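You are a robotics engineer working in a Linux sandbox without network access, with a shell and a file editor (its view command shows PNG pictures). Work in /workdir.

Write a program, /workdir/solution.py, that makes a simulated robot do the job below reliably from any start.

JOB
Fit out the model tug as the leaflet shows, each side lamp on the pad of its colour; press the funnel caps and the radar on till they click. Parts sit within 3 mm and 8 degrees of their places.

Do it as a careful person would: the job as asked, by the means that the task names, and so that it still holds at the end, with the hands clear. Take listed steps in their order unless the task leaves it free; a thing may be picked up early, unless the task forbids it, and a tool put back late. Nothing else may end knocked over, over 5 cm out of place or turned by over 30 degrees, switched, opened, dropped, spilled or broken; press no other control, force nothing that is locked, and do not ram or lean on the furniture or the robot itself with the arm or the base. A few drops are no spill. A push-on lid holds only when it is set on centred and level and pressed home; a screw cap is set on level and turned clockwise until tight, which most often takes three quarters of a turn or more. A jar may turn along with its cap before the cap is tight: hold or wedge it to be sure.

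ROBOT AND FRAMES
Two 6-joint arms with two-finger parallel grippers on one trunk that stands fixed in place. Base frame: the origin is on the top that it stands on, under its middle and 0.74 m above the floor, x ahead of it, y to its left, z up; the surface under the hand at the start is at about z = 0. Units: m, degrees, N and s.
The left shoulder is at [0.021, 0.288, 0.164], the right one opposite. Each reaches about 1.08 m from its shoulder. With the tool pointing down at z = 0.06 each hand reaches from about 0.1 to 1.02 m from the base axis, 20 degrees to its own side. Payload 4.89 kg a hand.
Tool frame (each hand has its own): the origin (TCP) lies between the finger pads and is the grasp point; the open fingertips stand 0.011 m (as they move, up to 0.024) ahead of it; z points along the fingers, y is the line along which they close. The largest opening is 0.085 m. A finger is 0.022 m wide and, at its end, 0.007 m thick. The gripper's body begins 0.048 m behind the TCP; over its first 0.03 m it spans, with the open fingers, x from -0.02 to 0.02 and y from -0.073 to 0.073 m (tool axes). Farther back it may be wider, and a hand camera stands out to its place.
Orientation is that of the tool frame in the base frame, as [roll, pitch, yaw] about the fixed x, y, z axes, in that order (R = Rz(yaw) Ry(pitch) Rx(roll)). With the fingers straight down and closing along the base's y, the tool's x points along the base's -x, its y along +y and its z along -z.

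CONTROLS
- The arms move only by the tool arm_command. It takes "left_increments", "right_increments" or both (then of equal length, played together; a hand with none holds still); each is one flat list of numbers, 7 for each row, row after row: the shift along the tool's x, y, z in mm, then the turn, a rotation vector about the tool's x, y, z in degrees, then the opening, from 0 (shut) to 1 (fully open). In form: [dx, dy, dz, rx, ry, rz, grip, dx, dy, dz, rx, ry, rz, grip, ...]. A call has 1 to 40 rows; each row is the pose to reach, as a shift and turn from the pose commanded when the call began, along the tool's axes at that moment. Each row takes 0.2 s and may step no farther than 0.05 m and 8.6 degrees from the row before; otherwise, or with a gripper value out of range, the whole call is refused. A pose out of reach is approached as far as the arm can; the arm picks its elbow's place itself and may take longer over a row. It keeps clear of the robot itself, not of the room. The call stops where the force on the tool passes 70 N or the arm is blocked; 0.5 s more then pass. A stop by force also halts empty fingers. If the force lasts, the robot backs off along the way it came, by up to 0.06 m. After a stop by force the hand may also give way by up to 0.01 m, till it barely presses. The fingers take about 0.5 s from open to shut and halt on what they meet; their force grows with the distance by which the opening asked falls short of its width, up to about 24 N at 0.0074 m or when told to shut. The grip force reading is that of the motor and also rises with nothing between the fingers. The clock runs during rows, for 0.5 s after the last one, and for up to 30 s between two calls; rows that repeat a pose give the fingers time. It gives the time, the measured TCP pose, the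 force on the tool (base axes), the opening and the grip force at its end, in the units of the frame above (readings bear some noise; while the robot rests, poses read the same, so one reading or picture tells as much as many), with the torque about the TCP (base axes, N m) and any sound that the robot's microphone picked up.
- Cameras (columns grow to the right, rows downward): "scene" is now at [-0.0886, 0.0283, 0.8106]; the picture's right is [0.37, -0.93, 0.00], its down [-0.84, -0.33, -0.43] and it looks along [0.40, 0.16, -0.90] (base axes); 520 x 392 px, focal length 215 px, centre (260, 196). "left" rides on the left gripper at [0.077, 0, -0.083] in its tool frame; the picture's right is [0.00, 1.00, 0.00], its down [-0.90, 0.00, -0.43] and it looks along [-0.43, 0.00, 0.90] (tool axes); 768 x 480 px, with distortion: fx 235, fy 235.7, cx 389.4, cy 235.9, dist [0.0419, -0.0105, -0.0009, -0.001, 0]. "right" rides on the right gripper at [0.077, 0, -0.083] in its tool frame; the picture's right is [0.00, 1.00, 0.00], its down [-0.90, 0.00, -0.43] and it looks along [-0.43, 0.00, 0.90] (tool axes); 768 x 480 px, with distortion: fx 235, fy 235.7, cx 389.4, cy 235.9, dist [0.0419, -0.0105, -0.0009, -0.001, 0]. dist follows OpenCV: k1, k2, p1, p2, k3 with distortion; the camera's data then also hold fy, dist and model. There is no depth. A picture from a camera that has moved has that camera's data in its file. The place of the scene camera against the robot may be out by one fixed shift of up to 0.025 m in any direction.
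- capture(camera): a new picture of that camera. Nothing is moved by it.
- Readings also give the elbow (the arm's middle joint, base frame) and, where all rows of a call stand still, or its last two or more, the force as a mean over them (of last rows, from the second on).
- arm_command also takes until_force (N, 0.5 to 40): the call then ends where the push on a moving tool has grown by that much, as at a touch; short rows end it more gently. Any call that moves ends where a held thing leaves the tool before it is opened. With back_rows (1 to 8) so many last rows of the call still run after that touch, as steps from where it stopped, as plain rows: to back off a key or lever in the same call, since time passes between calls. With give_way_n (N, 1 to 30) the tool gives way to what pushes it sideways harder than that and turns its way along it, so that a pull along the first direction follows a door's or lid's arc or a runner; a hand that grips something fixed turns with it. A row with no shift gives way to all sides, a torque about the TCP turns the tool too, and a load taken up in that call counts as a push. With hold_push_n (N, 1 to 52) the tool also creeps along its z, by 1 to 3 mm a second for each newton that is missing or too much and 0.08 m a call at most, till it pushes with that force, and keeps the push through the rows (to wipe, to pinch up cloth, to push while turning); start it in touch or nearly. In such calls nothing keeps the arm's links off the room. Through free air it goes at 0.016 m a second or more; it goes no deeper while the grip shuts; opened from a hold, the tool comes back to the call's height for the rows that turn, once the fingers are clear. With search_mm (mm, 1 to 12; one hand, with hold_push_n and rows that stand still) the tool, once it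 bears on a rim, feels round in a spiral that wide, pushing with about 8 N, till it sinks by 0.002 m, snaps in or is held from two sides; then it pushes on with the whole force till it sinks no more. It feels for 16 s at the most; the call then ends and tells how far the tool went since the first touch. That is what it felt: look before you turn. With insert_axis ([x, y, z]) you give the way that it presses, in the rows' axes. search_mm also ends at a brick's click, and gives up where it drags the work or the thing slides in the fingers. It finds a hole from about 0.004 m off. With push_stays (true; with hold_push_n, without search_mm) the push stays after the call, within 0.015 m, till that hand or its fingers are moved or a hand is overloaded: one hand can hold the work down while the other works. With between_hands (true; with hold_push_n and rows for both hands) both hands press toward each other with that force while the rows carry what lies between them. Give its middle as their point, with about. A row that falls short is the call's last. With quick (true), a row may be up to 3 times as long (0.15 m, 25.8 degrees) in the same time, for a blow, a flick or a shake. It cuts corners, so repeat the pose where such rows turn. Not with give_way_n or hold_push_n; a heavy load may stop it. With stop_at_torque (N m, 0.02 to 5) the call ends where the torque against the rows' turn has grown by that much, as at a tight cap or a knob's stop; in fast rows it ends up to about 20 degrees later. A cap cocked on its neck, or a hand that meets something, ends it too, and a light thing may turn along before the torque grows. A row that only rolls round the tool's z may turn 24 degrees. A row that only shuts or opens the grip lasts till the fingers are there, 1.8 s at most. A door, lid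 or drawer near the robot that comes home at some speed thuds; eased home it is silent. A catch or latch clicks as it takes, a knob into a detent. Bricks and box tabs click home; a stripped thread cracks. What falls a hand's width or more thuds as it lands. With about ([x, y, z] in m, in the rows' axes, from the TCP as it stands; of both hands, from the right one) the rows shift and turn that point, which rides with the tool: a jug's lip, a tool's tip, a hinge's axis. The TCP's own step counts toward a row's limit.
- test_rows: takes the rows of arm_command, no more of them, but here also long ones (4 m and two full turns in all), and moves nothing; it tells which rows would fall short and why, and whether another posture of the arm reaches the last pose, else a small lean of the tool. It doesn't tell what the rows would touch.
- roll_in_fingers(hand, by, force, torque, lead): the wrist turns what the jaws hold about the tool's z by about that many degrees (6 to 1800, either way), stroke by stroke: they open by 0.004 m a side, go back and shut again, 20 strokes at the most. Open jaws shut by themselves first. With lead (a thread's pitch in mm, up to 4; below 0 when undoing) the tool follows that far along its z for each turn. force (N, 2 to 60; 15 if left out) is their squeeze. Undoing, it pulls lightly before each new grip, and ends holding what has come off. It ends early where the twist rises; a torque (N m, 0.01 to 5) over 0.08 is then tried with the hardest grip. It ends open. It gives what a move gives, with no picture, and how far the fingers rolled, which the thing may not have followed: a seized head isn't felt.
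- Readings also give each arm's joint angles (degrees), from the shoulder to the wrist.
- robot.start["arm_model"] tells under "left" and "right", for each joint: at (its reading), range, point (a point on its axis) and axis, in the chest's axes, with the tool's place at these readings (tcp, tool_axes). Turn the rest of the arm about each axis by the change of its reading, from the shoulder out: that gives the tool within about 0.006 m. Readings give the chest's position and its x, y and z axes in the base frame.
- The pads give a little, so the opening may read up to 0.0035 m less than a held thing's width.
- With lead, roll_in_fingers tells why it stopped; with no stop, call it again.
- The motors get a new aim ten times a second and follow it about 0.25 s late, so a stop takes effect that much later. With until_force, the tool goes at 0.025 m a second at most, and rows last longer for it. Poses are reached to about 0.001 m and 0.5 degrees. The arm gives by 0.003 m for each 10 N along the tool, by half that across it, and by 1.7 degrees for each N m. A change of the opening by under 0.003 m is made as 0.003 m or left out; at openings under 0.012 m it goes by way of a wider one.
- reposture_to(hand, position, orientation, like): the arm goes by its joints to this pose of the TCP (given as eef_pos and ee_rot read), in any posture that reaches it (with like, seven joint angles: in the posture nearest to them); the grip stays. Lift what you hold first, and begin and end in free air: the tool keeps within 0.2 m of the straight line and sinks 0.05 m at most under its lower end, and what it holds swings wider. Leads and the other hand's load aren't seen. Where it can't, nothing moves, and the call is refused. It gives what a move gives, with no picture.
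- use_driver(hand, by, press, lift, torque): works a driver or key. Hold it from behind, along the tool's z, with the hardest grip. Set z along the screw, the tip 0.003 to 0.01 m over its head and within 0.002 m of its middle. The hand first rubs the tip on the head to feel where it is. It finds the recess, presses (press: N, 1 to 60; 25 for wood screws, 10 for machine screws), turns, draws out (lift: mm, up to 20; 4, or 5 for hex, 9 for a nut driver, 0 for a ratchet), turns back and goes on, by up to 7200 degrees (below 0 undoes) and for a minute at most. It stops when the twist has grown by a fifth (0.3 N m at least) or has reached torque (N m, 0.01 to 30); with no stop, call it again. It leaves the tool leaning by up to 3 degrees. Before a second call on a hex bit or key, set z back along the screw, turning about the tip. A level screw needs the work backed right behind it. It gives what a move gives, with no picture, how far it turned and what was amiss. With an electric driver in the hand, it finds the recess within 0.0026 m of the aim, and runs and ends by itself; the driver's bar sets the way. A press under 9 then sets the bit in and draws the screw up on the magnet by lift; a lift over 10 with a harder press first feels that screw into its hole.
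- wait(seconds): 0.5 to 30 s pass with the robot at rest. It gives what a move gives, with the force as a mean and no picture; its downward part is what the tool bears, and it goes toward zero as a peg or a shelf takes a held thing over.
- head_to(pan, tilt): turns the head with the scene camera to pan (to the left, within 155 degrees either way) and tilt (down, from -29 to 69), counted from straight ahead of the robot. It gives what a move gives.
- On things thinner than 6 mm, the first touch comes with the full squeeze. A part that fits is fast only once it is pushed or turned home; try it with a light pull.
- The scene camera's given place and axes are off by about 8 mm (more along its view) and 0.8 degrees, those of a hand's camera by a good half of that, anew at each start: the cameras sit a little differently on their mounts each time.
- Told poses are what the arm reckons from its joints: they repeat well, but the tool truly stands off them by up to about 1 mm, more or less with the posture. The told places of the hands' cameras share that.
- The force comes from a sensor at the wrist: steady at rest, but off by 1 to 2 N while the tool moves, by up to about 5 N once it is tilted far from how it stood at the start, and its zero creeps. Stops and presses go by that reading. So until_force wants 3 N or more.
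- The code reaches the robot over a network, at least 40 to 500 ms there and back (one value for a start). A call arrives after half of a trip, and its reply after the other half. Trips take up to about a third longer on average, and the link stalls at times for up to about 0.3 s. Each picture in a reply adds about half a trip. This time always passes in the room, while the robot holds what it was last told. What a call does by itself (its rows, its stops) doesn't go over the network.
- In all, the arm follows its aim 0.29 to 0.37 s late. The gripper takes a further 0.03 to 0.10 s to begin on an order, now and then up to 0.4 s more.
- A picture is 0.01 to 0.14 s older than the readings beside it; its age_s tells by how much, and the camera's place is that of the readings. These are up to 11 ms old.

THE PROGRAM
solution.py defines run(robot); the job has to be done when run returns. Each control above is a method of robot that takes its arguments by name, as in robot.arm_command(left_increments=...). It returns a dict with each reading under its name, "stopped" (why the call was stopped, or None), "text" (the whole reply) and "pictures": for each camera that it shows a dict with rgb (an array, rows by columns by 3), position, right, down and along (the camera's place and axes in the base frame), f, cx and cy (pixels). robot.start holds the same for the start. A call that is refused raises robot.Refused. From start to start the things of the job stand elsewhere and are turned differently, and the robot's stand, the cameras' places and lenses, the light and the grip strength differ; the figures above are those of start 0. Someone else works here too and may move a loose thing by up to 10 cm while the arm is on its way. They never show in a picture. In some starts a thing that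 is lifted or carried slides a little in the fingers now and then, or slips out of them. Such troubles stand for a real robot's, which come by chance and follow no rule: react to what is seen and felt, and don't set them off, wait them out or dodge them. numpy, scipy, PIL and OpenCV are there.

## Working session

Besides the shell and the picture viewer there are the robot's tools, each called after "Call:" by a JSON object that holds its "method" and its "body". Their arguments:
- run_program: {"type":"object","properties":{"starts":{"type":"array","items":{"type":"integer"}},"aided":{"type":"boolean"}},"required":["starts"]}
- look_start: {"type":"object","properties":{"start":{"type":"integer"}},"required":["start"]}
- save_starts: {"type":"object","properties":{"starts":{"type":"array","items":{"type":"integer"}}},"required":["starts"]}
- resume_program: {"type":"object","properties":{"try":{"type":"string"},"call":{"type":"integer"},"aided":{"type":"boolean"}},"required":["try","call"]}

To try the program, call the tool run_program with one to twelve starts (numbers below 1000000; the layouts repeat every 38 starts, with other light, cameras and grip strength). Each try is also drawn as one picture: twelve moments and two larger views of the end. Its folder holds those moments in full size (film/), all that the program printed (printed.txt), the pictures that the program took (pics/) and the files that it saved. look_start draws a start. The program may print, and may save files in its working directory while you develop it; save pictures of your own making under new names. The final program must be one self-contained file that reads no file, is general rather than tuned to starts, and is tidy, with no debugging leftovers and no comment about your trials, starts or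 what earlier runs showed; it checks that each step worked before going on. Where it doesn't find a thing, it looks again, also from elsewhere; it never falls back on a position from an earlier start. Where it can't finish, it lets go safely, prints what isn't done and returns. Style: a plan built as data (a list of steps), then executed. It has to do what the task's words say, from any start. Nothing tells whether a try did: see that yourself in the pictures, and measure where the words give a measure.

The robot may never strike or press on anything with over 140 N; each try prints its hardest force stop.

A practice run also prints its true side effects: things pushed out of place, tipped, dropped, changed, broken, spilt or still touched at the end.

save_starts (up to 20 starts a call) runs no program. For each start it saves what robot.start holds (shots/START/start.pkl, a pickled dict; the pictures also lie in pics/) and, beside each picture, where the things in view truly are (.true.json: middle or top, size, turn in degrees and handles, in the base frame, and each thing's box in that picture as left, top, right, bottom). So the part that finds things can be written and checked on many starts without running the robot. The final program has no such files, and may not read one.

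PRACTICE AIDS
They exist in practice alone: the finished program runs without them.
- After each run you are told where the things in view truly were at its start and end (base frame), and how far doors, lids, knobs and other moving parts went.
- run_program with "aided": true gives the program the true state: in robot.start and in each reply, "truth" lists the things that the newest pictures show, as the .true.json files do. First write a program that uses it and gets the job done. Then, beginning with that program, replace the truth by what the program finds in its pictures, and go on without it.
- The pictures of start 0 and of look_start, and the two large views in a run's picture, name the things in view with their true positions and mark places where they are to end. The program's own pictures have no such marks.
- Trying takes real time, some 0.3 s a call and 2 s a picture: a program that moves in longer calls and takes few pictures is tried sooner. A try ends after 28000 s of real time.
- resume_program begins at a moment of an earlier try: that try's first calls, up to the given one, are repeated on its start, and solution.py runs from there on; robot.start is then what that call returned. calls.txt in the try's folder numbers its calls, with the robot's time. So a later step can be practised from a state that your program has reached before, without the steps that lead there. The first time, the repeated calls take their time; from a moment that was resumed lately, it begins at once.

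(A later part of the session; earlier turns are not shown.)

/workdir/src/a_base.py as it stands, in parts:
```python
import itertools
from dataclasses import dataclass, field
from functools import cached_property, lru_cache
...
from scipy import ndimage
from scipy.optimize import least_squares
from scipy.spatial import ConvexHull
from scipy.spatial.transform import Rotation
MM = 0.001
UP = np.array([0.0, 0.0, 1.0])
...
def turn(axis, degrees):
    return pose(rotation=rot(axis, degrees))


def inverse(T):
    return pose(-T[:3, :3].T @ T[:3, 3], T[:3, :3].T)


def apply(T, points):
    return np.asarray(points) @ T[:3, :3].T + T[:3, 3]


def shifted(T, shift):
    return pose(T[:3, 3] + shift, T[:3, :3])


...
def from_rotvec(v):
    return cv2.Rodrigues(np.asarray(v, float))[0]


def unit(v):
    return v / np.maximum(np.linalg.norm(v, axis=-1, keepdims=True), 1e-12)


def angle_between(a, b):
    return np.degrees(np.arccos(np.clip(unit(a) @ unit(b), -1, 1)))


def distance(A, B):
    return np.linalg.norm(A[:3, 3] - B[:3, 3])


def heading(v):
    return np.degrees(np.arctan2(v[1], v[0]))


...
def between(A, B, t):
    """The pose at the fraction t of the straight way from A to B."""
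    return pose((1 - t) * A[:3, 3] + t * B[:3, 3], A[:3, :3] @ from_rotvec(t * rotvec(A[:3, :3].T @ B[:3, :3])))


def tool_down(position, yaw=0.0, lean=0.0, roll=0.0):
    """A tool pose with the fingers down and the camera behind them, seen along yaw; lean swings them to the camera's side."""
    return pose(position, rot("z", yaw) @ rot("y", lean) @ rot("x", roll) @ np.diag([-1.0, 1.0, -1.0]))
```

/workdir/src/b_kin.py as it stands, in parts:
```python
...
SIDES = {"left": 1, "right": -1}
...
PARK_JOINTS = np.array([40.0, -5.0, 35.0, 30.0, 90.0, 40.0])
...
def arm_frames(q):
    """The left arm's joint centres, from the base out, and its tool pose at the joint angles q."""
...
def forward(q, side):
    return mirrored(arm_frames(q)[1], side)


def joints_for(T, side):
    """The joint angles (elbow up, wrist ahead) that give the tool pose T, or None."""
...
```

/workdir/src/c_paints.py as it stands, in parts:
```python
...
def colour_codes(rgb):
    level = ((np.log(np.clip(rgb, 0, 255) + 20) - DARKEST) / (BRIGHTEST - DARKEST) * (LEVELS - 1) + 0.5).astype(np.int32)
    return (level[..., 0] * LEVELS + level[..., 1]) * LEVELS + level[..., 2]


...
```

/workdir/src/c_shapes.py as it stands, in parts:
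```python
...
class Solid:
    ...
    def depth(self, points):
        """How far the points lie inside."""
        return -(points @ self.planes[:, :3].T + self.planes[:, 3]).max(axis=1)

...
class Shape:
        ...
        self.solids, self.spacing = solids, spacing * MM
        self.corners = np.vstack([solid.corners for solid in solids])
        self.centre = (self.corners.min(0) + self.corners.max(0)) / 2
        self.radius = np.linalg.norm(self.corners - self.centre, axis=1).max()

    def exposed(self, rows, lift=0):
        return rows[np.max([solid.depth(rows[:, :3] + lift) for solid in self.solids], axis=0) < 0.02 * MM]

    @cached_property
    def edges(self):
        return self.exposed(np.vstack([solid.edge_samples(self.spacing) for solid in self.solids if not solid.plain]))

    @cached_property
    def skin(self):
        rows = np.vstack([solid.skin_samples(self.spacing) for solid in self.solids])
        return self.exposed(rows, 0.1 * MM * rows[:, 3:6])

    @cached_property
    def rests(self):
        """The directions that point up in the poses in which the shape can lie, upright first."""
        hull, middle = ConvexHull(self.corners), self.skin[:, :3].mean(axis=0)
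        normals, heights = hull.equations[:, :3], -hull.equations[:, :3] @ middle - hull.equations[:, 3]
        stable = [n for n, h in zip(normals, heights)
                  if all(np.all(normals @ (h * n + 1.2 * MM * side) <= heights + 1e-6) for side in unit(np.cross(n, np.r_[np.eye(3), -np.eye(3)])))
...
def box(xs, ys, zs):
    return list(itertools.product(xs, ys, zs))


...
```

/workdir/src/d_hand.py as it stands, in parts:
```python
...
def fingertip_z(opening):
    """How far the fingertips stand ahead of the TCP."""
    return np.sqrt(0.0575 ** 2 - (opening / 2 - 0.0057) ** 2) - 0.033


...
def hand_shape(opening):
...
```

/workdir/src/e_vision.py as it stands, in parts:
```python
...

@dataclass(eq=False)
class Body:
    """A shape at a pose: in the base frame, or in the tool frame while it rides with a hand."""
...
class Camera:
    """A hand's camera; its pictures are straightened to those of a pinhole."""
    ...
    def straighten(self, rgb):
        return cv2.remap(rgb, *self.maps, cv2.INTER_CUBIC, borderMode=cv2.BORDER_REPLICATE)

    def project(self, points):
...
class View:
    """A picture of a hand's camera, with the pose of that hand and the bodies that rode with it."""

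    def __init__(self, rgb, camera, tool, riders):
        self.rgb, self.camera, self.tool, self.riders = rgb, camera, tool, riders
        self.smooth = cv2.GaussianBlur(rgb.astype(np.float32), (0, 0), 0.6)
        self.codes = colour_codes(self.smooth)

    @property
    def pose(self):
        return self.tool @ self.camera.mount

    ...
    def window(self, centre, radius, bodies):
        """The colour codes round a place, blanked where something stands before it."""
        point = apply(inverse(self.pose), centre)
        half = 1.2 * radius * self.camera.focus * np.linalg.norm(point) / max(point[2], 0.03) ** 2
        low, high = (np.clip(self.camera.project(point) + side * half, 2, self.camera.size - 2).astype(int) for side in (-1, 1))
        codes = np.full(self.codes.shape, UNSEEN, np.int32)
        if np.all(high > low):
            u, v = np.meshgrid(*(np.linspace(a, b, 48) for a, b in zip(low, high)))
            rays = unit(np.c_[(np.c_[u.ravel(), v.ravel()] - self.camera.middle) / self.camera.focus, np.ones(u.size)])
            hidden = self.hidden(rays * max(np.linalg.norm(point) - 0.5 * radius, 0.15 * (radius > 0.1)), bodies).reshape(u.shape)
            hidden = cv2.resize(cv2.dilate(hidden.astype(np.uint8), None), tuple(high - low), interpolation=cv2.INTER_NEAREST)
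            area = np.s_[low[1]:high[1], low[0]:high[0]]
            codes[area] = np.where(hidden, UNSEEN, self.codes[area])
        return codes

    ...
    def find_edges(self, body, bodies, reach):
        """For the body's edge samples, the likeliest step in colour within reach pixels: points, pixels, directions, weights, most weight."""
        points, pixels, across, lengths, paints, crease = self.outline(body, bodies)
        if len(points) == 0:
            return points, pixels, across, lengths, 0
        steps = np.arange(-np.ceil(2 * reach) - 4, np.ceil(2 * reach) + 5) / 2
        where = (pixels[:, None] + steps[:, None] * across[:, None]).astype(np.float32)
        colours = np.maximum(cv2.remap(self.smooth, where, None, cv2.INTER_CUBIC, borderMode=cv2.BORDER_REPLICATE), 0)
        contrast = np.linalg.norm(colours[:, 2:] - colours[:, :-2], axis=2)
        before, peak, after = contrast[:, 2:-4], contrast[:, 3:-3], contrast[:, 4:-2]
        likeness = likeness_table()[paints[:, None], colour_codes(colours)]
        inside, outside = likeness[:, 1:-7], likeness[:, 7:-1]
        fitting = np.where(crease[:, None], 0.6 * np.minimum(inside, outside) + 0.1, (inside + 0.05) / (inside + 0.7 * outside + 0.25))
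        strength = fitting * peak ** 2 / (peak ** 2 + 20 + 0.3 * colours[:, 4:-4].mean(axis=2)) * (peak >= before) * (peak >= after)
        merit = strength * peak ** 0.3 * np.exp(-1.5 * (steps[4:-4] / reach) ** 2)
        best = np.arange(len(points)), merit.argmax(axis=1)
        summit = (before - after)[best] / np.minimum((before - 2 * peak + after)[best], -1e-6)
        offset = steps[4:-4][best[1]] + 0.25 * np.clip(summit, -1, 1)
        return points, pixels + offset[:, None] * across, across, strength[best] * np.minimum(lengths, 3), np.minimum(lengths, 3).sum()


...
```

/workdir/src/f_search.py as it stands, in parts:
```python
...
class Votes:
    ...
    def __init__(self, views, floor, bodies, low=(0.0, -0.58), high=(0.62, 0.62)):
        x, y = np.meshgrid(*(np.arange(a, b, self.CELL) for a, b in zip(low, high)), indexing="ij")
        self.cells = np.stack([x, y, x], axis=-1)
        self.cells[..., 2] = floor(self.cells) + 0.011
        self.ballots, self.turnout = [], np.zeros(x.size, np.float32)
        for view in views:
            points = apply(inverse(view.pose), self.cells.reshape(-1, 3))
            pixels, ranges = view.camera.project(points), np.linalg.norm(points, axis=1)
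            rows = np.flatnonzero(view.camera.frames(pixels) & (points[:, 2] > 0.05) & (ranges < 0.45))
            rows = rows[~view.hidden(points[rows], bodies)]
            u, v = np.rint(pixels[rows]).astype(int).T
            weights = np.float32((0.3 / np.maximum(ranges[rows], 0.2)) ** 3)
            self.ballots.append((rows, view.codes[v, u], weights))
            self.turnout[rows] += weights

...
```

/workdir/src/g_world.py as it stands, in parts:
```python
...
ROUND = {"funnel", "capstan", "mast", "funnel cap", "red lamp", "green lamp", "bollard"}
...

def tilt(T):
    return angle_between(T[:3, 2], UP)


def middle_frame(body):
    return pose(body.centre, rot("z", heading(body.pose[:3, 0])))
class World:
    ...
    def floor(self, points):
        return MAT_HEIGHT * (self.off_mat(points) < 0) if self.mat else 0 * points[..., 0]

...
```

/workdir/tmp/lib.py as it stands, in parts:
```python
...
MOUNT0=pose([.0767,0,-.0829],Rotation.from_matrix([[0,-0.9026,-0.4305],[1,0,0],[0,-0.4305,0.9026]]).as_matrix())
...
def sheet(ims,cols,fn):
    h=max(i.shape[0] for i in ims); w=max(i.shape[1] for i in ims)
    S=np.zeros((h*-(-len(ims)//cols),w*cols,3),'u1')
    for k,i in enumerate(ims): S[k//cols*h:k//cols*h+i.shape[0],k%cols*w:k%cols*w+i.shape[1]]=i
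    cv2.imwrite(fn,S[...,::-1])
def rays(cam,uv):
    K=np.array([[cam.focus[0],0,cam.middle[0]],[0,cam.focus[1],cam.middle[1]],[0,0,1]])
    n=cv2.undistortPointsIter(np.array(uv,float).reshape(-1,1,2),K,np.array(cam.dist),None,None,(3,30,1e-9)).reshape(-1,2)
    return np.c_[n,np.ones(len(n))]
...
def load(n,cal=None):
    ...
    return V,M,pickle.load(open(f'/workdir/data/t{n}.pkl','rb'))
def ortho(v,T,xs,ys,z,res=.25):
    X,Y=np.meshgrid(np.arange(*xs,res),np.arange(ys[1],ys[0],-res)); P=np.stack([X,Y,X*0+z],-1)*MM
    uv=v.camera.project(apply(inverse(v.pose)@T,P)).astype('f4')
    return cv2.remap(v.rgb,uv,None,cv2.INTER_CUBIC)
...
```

View /workdir/tmp/o.png

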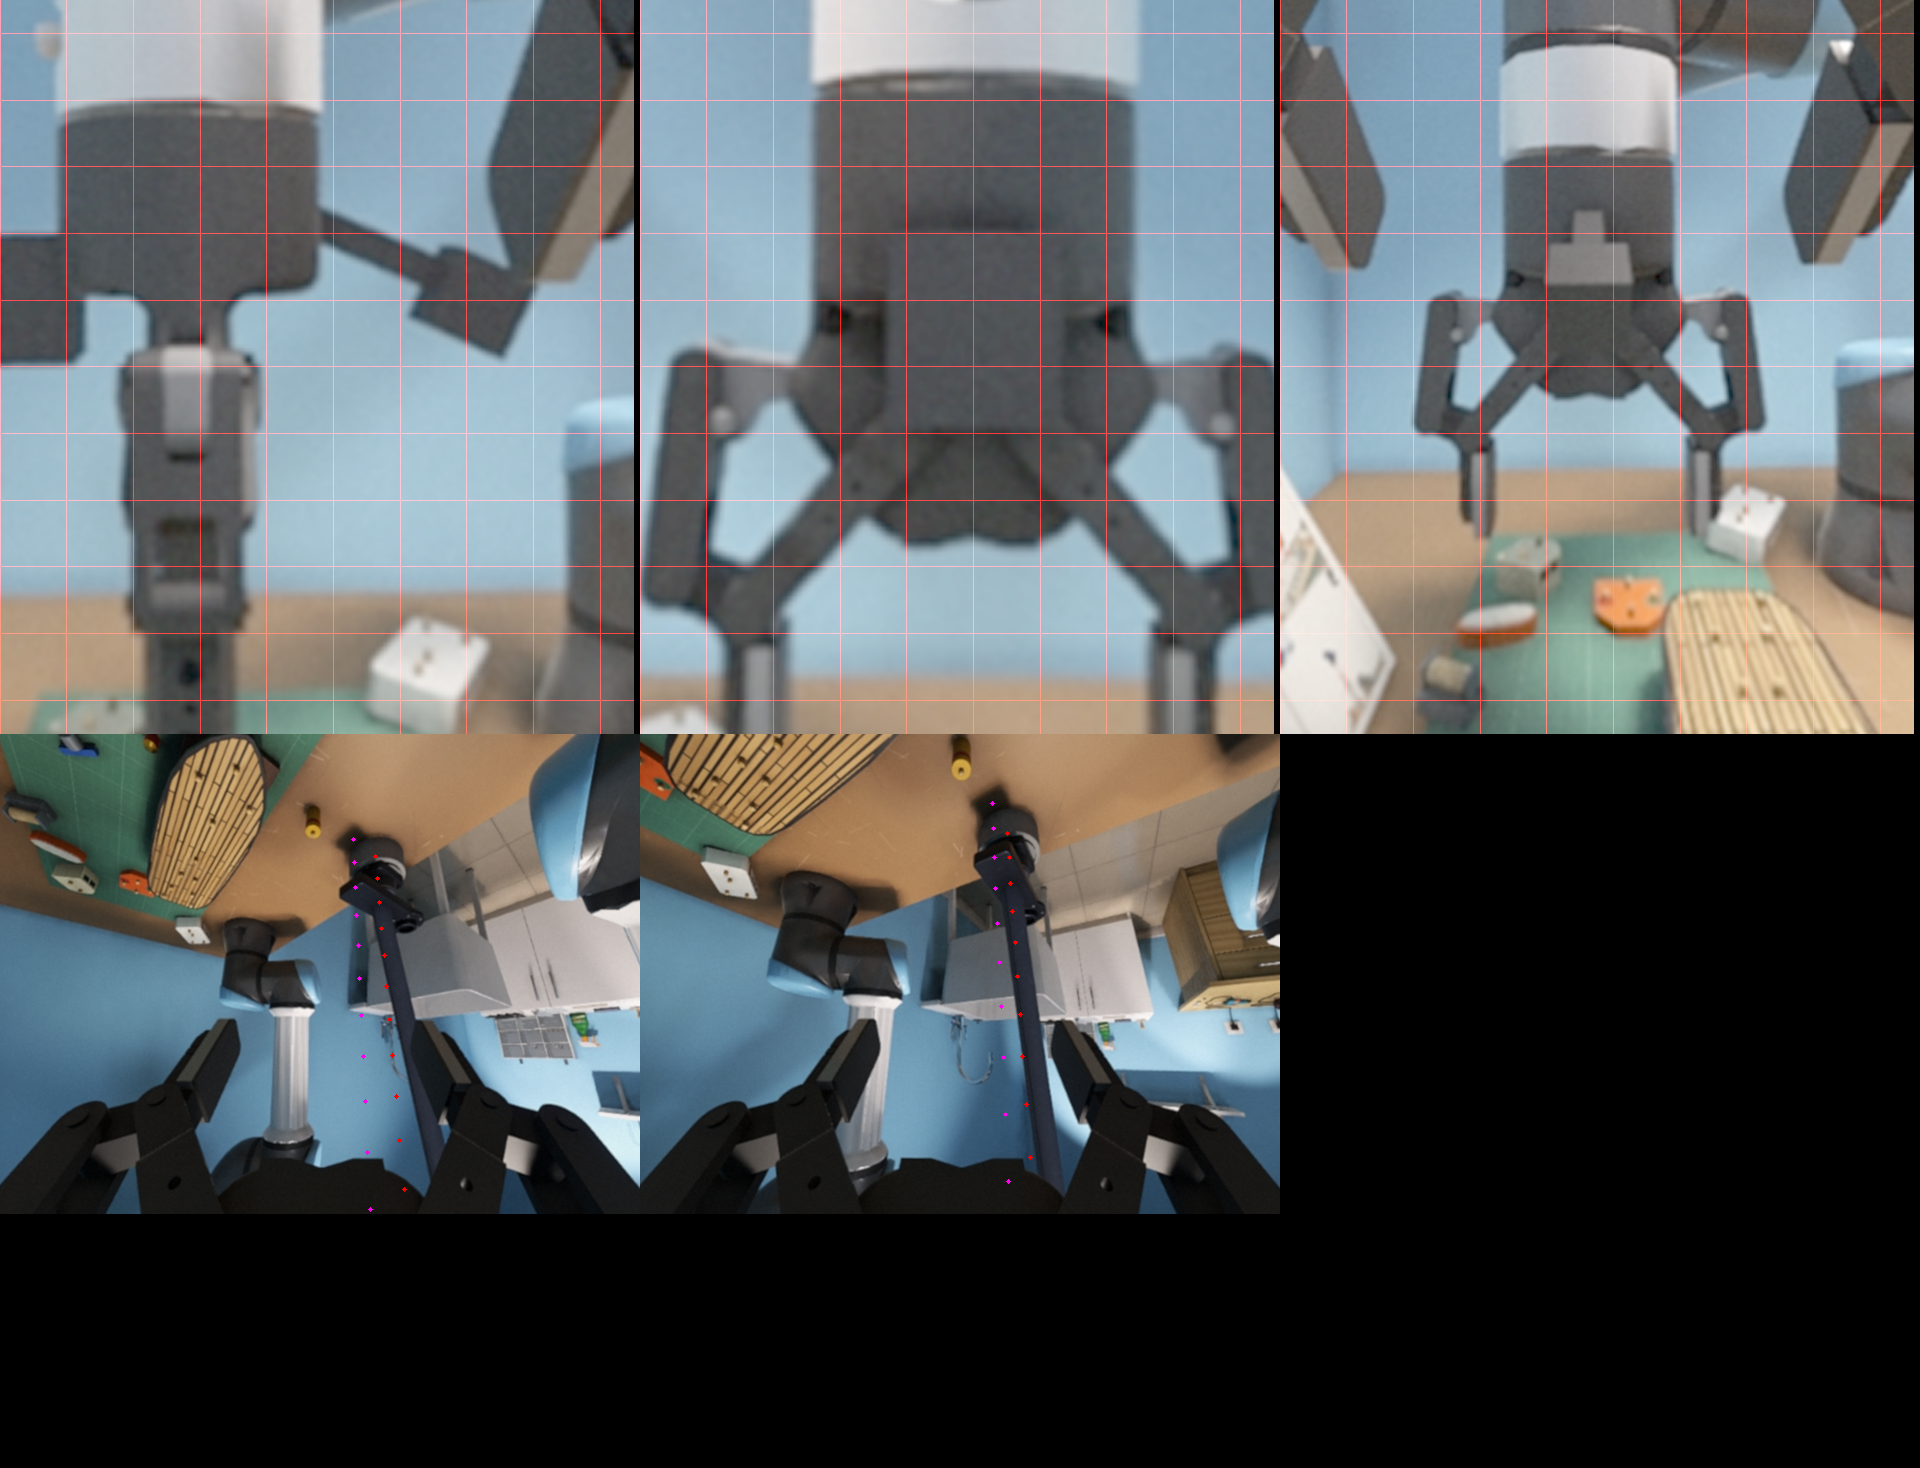

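```bash
cd /workdir; export OMP_NUM_THREADS=1; cat > tmp/t8.py <<'E'
exec(open('tmp/lib.py').read())
A=pickle.load(open('runs/010_start0/shots.pkl','rb')); ims=[]
for p in A:
    cam=Camera(p,pose(p['tcp'],p['R'])); v=View(cam.straighten(p['rgb']),cam,pose(p['tcp'],p['R']),[])
    if 'other' in p:
        O=p['other']; yaw=int(p['tag'][3:])
        if yaw in(0,): im=ortho(v,O@pose([0,0.015,0],np.c_[[1,0,0],[0,0,-1],[0,1,0]]),(-140,120),(-20,300),0,.5); 
        elif yaw==-90: im=ortho(v,O@pose([-0.07,0,0],np.c_[[0,1,0],[0,0,-1],[-1,0,0]]),(-140,120),(-20,300),0,.5)
        elif yaw==-60: im=v.rgb[:,120:640]
        else: continue
        im=(255*(im/255.)**.5).astype('u1')
        if yaw!=-60:
          for k in range(0,im.shape[1],40): im[:,k,0]=255
          for k in range(0,im.shape[0],40): im[k,:,0]=255
        ims.append(im)
sheet(ims,3,'tmp/o.png')
E
python tmp/t8.py
```

```text
(no output)
```

View /workdir/tmp/o.png

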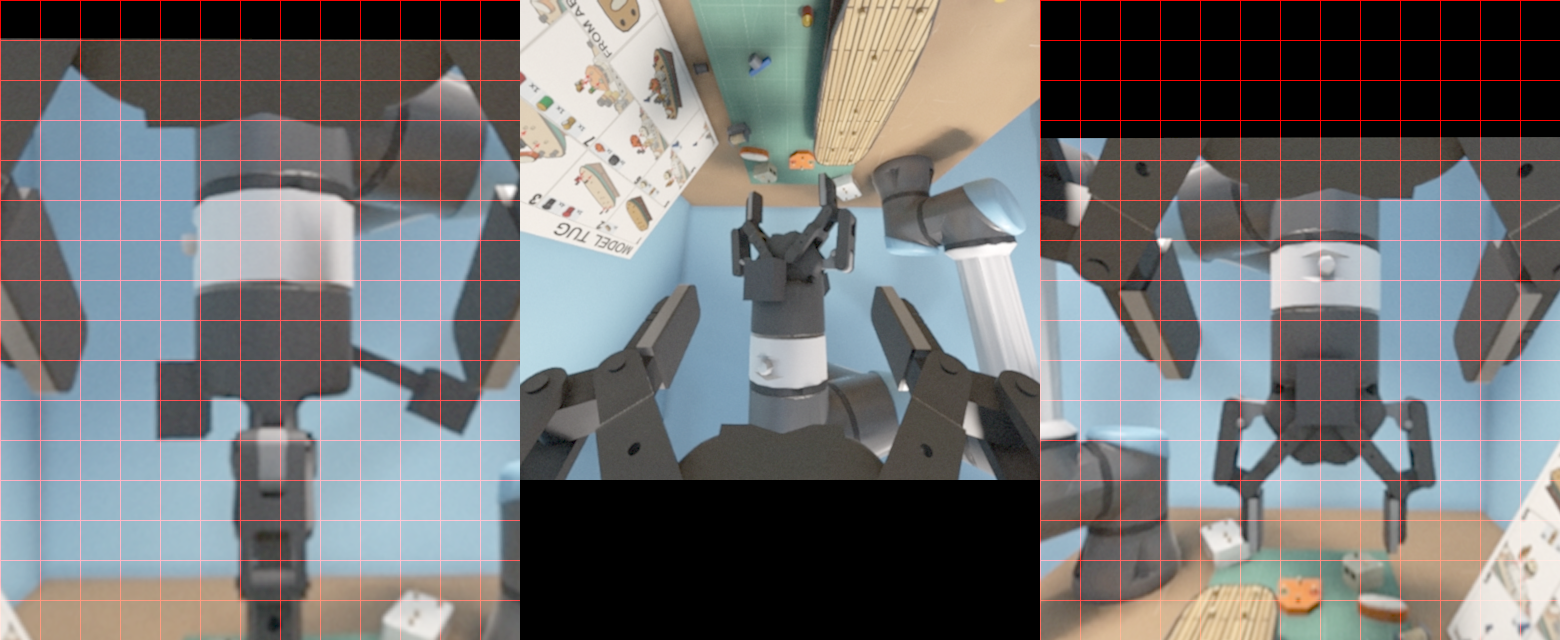

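```bash
cd /workdir; df -h . | tail -1
python - <<'E'
s=open('src/a_base.py').read()
s=s.replace("from scipy.optimize import least_squares\n","").replace("from scipy.spatial import ConvexHull","from scipy.spatial import ConvexHull, cKDTree").replace("dataclass, field","dataclass")
s=s.replace('''def heading(v):''','''def twist(A, B):
    """The angle between two poses."""
    return np.degrees(np.arccos(np.clip((np.sum(A[:3, :3] * B[:3, :3]) - 1) / 2, -1, 1)))


def tilt(T):
    return angle_between(T[:3, 2], UP)


def heading(v):''')
s=s.replace('''def tool_down(''','''def turn_onto(a, b):
    """The smallest turn that brings the direction a to b."""
    return from_rotvec(unit(np.cross(a, b) + 1e-12) * np.radians(angle_between(a, b)))


def tool_down(''')
open('src/a_base.py','w').write(s)

s=open('src/e_vision.py').read()
s=s.replace('''        return cv2.remap(rgb, *self.maps, cv2.INTER_CUBIC, borderMode=cv2.BORDER_REPLICATE)
''','''        """The picture without distortion, a little smoothed, in sixteenths of a colour level."""
        straight = cv2.remap(rgb.astype(np.float32), *self.maps, cv2.INTER_CUBIC, borderMode=cv2.BORDER_REPLICATE)
        return np.int16(16 * cv2.GaussianBlur(straight, (0, 0), 0.6))
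''')
s=s.replace('''    def __init__(self, rgb, camera, tool, riders):
        self.rgb, self.camera, self.tool, self.riders = rgb, camera, tool, riders
        self.smooth = cv2.GaussianBlur(rgb.astype(np.float32), (0, 0), 0.6)
        self.codes = colour_codes(self.smooth)
''','''    def __init__(self, image, camera, tool, riders):
        self.image, self.camera, self.tool, self.riders = image, camera, tool, riders
''')
s=s.replace("codes = np.full(self.codes.shape, UNSEEN, np.int32)","codes = np.full(self.image.shape[:2], UNSEEN, np.int32)")
s=s.replace("np.where(hidden, UNSEEN, self.codes[area])","np.where(hidden, UNSEEN, colour_codes(self.image[area] / np.float32(16)))")
s=s.replace("colours = np.maximum(cv2.remap(self.smooth, where, None, cv2.INTER_CUBIC, borderMode=cv2.BORDER_REPLICATE), 0)","colours = np.maximum(cv2.remap(self.image, where, None, cv2.INTER_CUBIC, borderMode=cv2.BORDER_REPLICATE), 0) / np.float32(16)")
open('src/e_vision.py','w').write(s)
s=open('src/f_search.py').read()
s=s.replace("view.codes[v, u]","colour_codes(view.image[v, u] / 16)")
open('src/f_search.py','w').write(s)
s=open('src/g_world.py').read()
s=s.replace('''def tilt(T):
    return angle_between(T[:3, 2], UP)


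''','')
open('src/g_world.py','w').write(s)
s=open('src/c_shapes.py').read()
s=s.replace('''    @cached_property
    def rests(self):''','''    @cached_property
    def cloud(self):
        """Points all over the surface, some millimetres apart."""
        points = np.r_[self.edges[:, :3], self.skin[:, :3]]
        return np.float32(points[np.unique(points // (2.2 * self.spacing), axis=0, return_index=True)[1]])

    @cached_property
    def rests(self):''')
open('src/c_shapes.py','w').write(s)

s=open('tmp/lib.py').read()
i=s.index('def rays'); j=s.index('def ortho')
s=s[:i]+'''View.rgb=property(lambda v:np.clip(v.image/16,0,255).astype('u1'))
def load(n,cal=None):
    A=pickle.load(open(f'/workdir/data/s{n}.pkl','rb')); V={}; M={}
    for h in ('left','right'):
        cam=Camera([p for p in A if p['hand']==h][0],np.eye(4)); cam.mount=cal[n,h] if cal else MOUNT0.copy()
        V[h]=[]
        for p in A:
            if p['hand']==h:
                v=View(cam.straighten(p['rgb']),cam,pose(p['tcp'],p['R']),[Body('hand',hand_shape(round(p['width'],3)),np.eye(4),True)]); v.tag=p['tag']; v.told=np.array(p['position']); v.width=p['width']; v.side=h; V[h].append(v)
    return V,M,pickle.load(open(f'/workdir/data/t{n}.pkl','rb'))
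'''+s[j:]
open('tmp/lib.py','w').write(s)
E
cat > src/h_space.py <<'E'


# ---------------------------------------------------------------- keeping clear

FAR = 0.015
# The head's pedestal, plate, post and housing as (from, to, radius).
HEAD = [((0, 0, 0), (0, 0, 0.1), 0.04), ((-0.1, 0, 0.14), (0.05, 0, 0.14), 0.02),
        ((0, 0, 0.15), (-0.06, 0, 0.8), 0.02), ((-0.09, 0, 0.78), (-0.09, 0, 0.85), 0.08)]
# The room that the robot's controller leaves round a hand, as balls (x, y, z, radius) in the tool frame.
HAND_BALLS = np.array([(0, 0, 0.01, 0.04), (0, 0, -0.045, 0.05), (0, 0.06, -0.05, 0.035), (0, -0.06, -0.05, 0.035),
                       (0.08, 0, -0.09, 0.025), (0, 0, -0.11, 0.068), (0, 0, -0.17, 0.068)])


@lru_cache(maxsize=None)
def hand_boxes(opening):
    """Boxes round the half of the hand with y > 0, as centres and half sizes, and the corners of both halves."""
    y, tip = opening / 2 / MM, fingertip_z(opening) / MM
    spans = MM * np.array([
        [(-8.5, 8.5), (y, y + 7.5), (tip - 3, tip)], [(-11, 11), (y, y + 7.5), (tip - 38, tip - 2.5)],
        [(-7.5, 7.5), (y + 7, y + 13), (tip - 40, tip - 5)], [(-21, 21), (y + 1, y + 15), (-48, tip - 37)],
        [(-15, 15), (y + 1, y + 35), (-48, tip - 43)], [(-15, 15), (y + 1, max(54, y + 35)), (-50, tip - 56)],
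        [(-24, 24), (0, max(65, y + 35)), (-96, -46)], [(-64, 0), (0, 20), (-124, -76)],
        [(-42, 42), (0, 42), (-250, -96)], [(36, 108), (0, 18), (-134, -78)]])
    corners = np.vstack([box(*span) for span in spans])
    return np.float32(spans.mean(axis=2)), np.float32(np.ptp(spans, axis=2) / 2), np.r_[corners, corners * (1, -1, 1)]


def box_gap(points, centres, halves):
    outside = np.maximum(np.abs(points[:, None] - centres) - halves, 0)
    return np.sqrt(np.einsum("ijk,ijk->ij", outside, outside).min(initial=FAR ** 2))


def capsule_gap(balls, capsules):
    a, b, radii = (np.array(column, float) for column in zip(*capsules))
    offsets = balls[:, None, :3] - a
    along = np.clip((offsets * (b - a)).sum(axis=2) / ((b - a) ** 2).sum(axis=1), 0, 1)
    return (np.linalg.norm(offsets - along[..., None] * (b - a), axis=2) - radii - balls[:, 3:]).min()


def arm_capsules(joints):
    return [(a, b, 0.08) for a, b in zip([joints[0] * (1, 1, 0), *joints], joints)]


class Space:
    """The room as it is known now, for one arm while the other is parked."""

    def __init__(self, world, side, without=None):
        self.world, self.side, self.balls = world, side, None
        things = [apply(body.pose, body.shape.cloud) for body in world.bodies if body not in (world.leaflet, without)]
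        rims = [apply(body.pose, body.shape.edges[:, :3]) for body in (world.mat, world.leaflet)]
        self.points = np.float32(np.vstack(things + rims[1:]))
        self.tree = cKDTree(self.points[::4])
        self.walls = world.mat.pose[:2, 3] + (0.36, 0.585)
        joints, tool = arm_frames(PARK_JOINTS)
        self.others = HEAD + arm_capsules(np.r_[joints, [tool[:3, 3]]] * (1, -side, 1))

    def room_gaps(self, points):
        """How far each point is from the walls and the leaflet."""
        leaflet = self.world.leaflet
        return np.min([-leaflet.shape.solids[1].depth(apply(inverse(leaflet.pose), points)) - 0.002,
                       self.walls[0] - points[:, 0], self.walls[1] - points[:, 1], points[:, 1] + 0.68], axis=0)

    def hand_gap(self, T, opening, held=None):
        """How far, up to FAR, the hand and what it holds are from the things."""
        centres, halves, corners = hand_boxes(round(opening, 3))
        points = apply(np.float32(inverse(T)), self.points)
        points = points[(points[:, 2] < 0.11) & (np.abs(points[:, 1]) < 0.095) & (np.abs(points[:, 0]) < 0.125)]
        near = points[points[:, 2] < 0.04]
        near[:, 1] = np.abs(near[:, 1])
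        corners = apply(T, corners)
        heights = corners[:, 2] - self.world.floor(corners)
        gaps = [box_gap(near, centres, halves), self.room_gaps(corners).min(), heights[np.arange(len(corners)) % 80 >= 24].min()]
        if held:
            gaps.append(box_gap(apply(inverse(held.pose), points), held.shape.centre, np.ptp(held.shape.corners, axis=0) / 2))
            gaps.append(self.room_gaps(apply(T @ held.pose, held.shape.corners)).min())
        return min(gaps) if heights.min() > 0.0005 else 0

    def arm_gap(self, T):
        """How far the arm is from the robot itself and from the room at this tool pose; -1 where it can't get there."""
        q = joints_for(T, self.side)
        if q is None:
            return -1
        joints = arm_frames(q)[0] * (1, self.side, 1)
        upper, fore, wrist = (np.c_[np.vstack([np.linspace(joints[k], joints[k + 1], count) for k, count in links]), np.full(size, radius)]
                              for links, size, radius in ((((1, 7), (2, 2)), 9, 0.06), (((3, 7),), 7, 0.055), (((4, 3), (5, 3)), 6, 0.065)))
        hand, links = np.c_[apply(T, HAND_BALLS[:, :3]), HAND_BALLS[:, 3]], np.r_[upper, fore, wrist]
        room = np.min([self.room_gaps(links[:, :3]), self.tree.query(links[:, :3], distance_upper_bound=0.1)[0], links[:, 2]], axis=0)
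        return min(capsule_gap(np.r_[hand, wrist], arm_capsules(joints)[:3]), capsule_gap(np.r_[hand, links], self.others),
                   (room - links[:, 3]).min() - 0.01)

    def cost(self, poses, opening):
        """What it costs to pass these tool poses: more for narrow gaps, infinite where the robot can't."""
        arm = hand = FAR
        for T in poses:
            arm = min(arm, self.arm_gap(T))
            hand = min(hand, self.hand_gap(T, opening)) if arm > -0.008 else 0
            if hand < 0.0012:
                return np.inf
        return max(0, 1 - hand / 0.008) ** 2 * 3 + (1 - arm / FAR) ** 2

    def sweep(self, A, B):
        """Tool poses, a row apart, along which the joints turn evenly from A to B; None if an end is out of reach."""
        a, b = joints_for(A, self.side), joints_for(B, self.side)
        if a is None or b is None:
            return None
        fine = [forward(a + (b - a) * t, self.side) for t in np.linspace(0, 1, 9)]
        count = int(8 * max(max(distance(P, Q) / 0.04, twist(P, Q) / 7.5) for P, Q in zip(fine, fine[1:]))) + 1
        return [forward(a + (b - a) * (k + 1) / count, self.side) for k in range(count)] + [B]

    def route(self, start, goal, opening, held):
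        """The lowest clear way from one tool pose to another, or None."""
        hand = min(0.012, self.hand_gap(start, opening, held), self.hand_gap(goal, opening, held)) * 0.9
        arm = min(0.005, self.arm_gap(start), self.arm_gap(goal)) - 0.002
        middle = tool_down((0.33, 0.1 * self.side, 0.32))
        for via, height in itertools.product(([], [middle]), (0, 0.1, 0.13, 0.16, 0.2, 0.25, 0.32)):
            up, over = (shifted(T, UP * max(0, height - T[2, 3])) for T in (start, goal))
            corners = [start, up, *via, over, goal]
            legs = [self.sweep(A, B) for A, B in zip(corners, corners[1:]) if not np.allclose(A, B)]
            if None not in legs:
                path = [start, *itertools.chain(*legs)]
                probes = path[1:] + [between(A, B, 0.5) for A, B in zip(path, path[1:])]
                if all(self.hand_gap(T, opening, held) >= hand for T in probes) and all(self.arm_gap(T) >= arm for T in path[1:]):
                    return path[1:] + [goal]
        return None
E
cat > src/i_moves.py <<'E'


# ---------------------------------------------------------------- choosing grasps

@dataclass(frozen=True)
class Grip:
    """Pads that close along the part's y, turned by one of the yaws, on a point (x, z), and reach past it by depth; in mm."""
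    yaws: tuple
    width: float
    point: tuple
    depth: float
    penalty: float = 0


ANY, ACROSS, ALONG = tuple(range(0, 360, 15)), (0, 180), (90, 270)
GRIPS = {
    "bollard": [Grip(ANY, 15.8, (0, 18), 14)],
    "capstan": [Grip(ANY, 22, (0, 22), 16)],
    "work boat": [Grip(ALONG, 24, (0, 9), 7), Grip(ACROSS, 66, (0, 9), 7, 4)],
    "winch": [Grip(ACROSS, 42, (0, 7), 5), Grip(ALONG, 28, (0, 7), 5)],
    "deckhouse": [Grip(ACROSS, 58, (0, 16), 12)],
    "funnel": [Grip(ANY, 22, (0, 24), 12)],
    "wheelhouse": [Grip(ACROSS, 46, (-2, 16), 12), Grip(ALONG, 49, (0.5, 16), 12, 0.5)],
    "funnel cap": [Grip(ANY, 22.8, (0, 7), 5.5)],
    "roof": [Grip(ACROSS, 58, (-2, 7), 5.5), Grip(ALONG, 62, (1, 7), 5.5, 0.5)],
    "searchlight": [Grip(ACROSS, 14, (0, 17), 12), Grip(ALONG, 14, (0, 17), 12, 1)],
    "red lamp": [Grip(ANY, 12.8, (0, 11), 7)],
    "green lamp": [Grip(ANY, 12.8, (0, 11), 7)],
    "mast": [Grip(ANY, 17.3, (0, 9), 6), Grip(ANY, 18.2, (0, 53.5), 9, 2)],
    "radar": [Grip(ACROSS, 37.6, (0, 16.5), 10), Grip(ALONG, 16, (0, 7), 5.5, 0.5)],
}
STANDOFF, LET_GO = 0.055, 0.007


@dataclass
class Move:
    """How a hand takes a part, by which way it comes and leaves, and where it sets the part down."""
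    hand: str
    part: Body
    grip: Grip
    tool: np.ndarray  # in the part's frame
    opening: float
    way: np.ndarray
    goal: np.ndarray


def cheapest(options, examine):
    """Of (least cost, option) pairs, the lowest total with what examine adds, and examine's result for it."""
    best = np.inf, None
    for least, option in sorted(options, key=lambda pair: pair[0]):
        if least > best[0] - 0.05:
            break
        extra, result = examine(option)
        if least + extra < best[0]:
            best = least + extra, result
    return best


def corridor(T, way):
    return [shifted(T, way * length) for length in (0, 0.012, 0.03, STANDOFF)]


class Planner:
    def __init__(self, world, active, refused):
        self.world, self.active, self.refused = world, active, refused
        self.spaces = {hand: Space(world, side) for hand, side in SIDES.items()}

    def posture_cost(self, hand, T):
        """More for a leaning tool, a wound wrist or a stretched arm; infinite out of reach and where the arm was stopped before."""
        q = joints_for(T, SIDES[hand])
        if q is None or any(hand == name and distance(T, other) < 0.07 and twist(T, other) < 20 for name, other in self.refused):
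            return np.inf
        return ((180 - tilt(T)) / 50) ** 2 + (q[5] / 220) ** 4 + max(0, 1 - q[2] / 70)

    def grasps(self, part, leans):
        """(cost, (hand, grip, yaw, tool in the part's frame)) for the grasps in reach, each as deep as the floor allows."""
        level = heading(part.pose[2, :3]) if part.name in ROUND else 0
        for grip in GRIPS[part.name]:
            width, depths = grip.width * MM, np.arange(grip.depth, 2.9, -0.5)
            pads = hand_boxes(round(width, 3))[2].reshape(2, -1, 3)[:, :16].reshape(-1, 3)
            for yaw, lean in itertools.product(np.add(grip.yaws, level), leans):
                centred = tool_down(np.array([grip.point[0], 0, grip.point[1]]) * MM, yaw, lean)
                if (part.pose @ centred)[2, 2] > -0.3 or abs((part.pose @ centred)[2, 1]) > 0.7:
                    continue
                for aside in (0, 4, -4) if lean else (0,):
                    shifts = np.c_[np.full(len(depths), aside), 0 * depths, depths - fingertip_z(width) / MM] * MM
                    corners = apply(centred, pads + shifts[:, None])
                    placed = apply(part.pose, corners)
                    free = np.minimum(corners[..., 2], placed[..., 2] - self.world.floor(placed)).min(axis=1) > 0.0011
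                    if free.any():
                        tool = centred @ pose(shifts[free.argmax()])
                        cost = grip.penalty + 0.05 * abs(aside) + 4 * (1 / depths[free.argmax()] - 1 / grip.depth)
                        for hand in SIDES:
                            yield cost + self.posture_cost(hand, part.pose @ tool) + 0.3 * (hand != self.active), (hand, grip, yaw, lean, tool)

    def move(self, part, leans, goals, lean_cost=0.0):
        """The cheapest way to bring the part to one of the (cost, pose) pairs that goals gives for a grasp's yaw; None if there is none."""
        vacated, settings = {hand: Space(self.world, side, part) for hand, side in SIDES.items()}, {}

        def setting(hand, grip, yaw, tool):
            def examine(goal):
                return vacated[hand].cost(corridor(goal @ tool, goal[:3, 2] if tilt(goal) < 45 else UP), grip.width * MM + LET_GO), goal @ tool

            relative = turn("z", -yaw) @ tool
            key = hand, grip, tuple(relative.round(5).ravel()), None if part.name in ROUND else yaw
            if key not in settings:
                settings[key] = cheapest([(cost + self.posture_cost(hand, goal @ tool), goal) for cost, goal in goals(yaw)], examine)
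            return settings[key]

        def examine(option):
            hand, grip, yaw, _, tool = option
            T, width = part.pose @ tool, grip.width * MM
            ways = [unit(UP - T[:3, 1] * T[2, 1]), -T[:3, 2]]
            taking, (opening, way) = cheapest(
                [(0.1 * k, (min(width + spare, WIDEST), way)) for k, (spare, way) in enumerate(itertools.product((0.018, 0.01), ways))],
                lambda choice: (self.spaces[hand].cost(corridor(T, choice[1]), choice[0]), choice)) if vacated[hand].cost([T], width) < np.inf else (np.inf, (0, 0))
            if taking == np.inf:
                return np.inf, None
            putting, end = setting(hand, grip, yaw, tool)
            return taking + putting, end is not None and Move(hand, part, grip, tool, opening, way, end @ inverse(tool))

        return cheapest([(cost + lean_cost * abs(option[3]), option) for cost, option in self.grasps(part, leans)], examine)
E
```

```text
/dev/vda        252G  3.6G   78G   5% /
```

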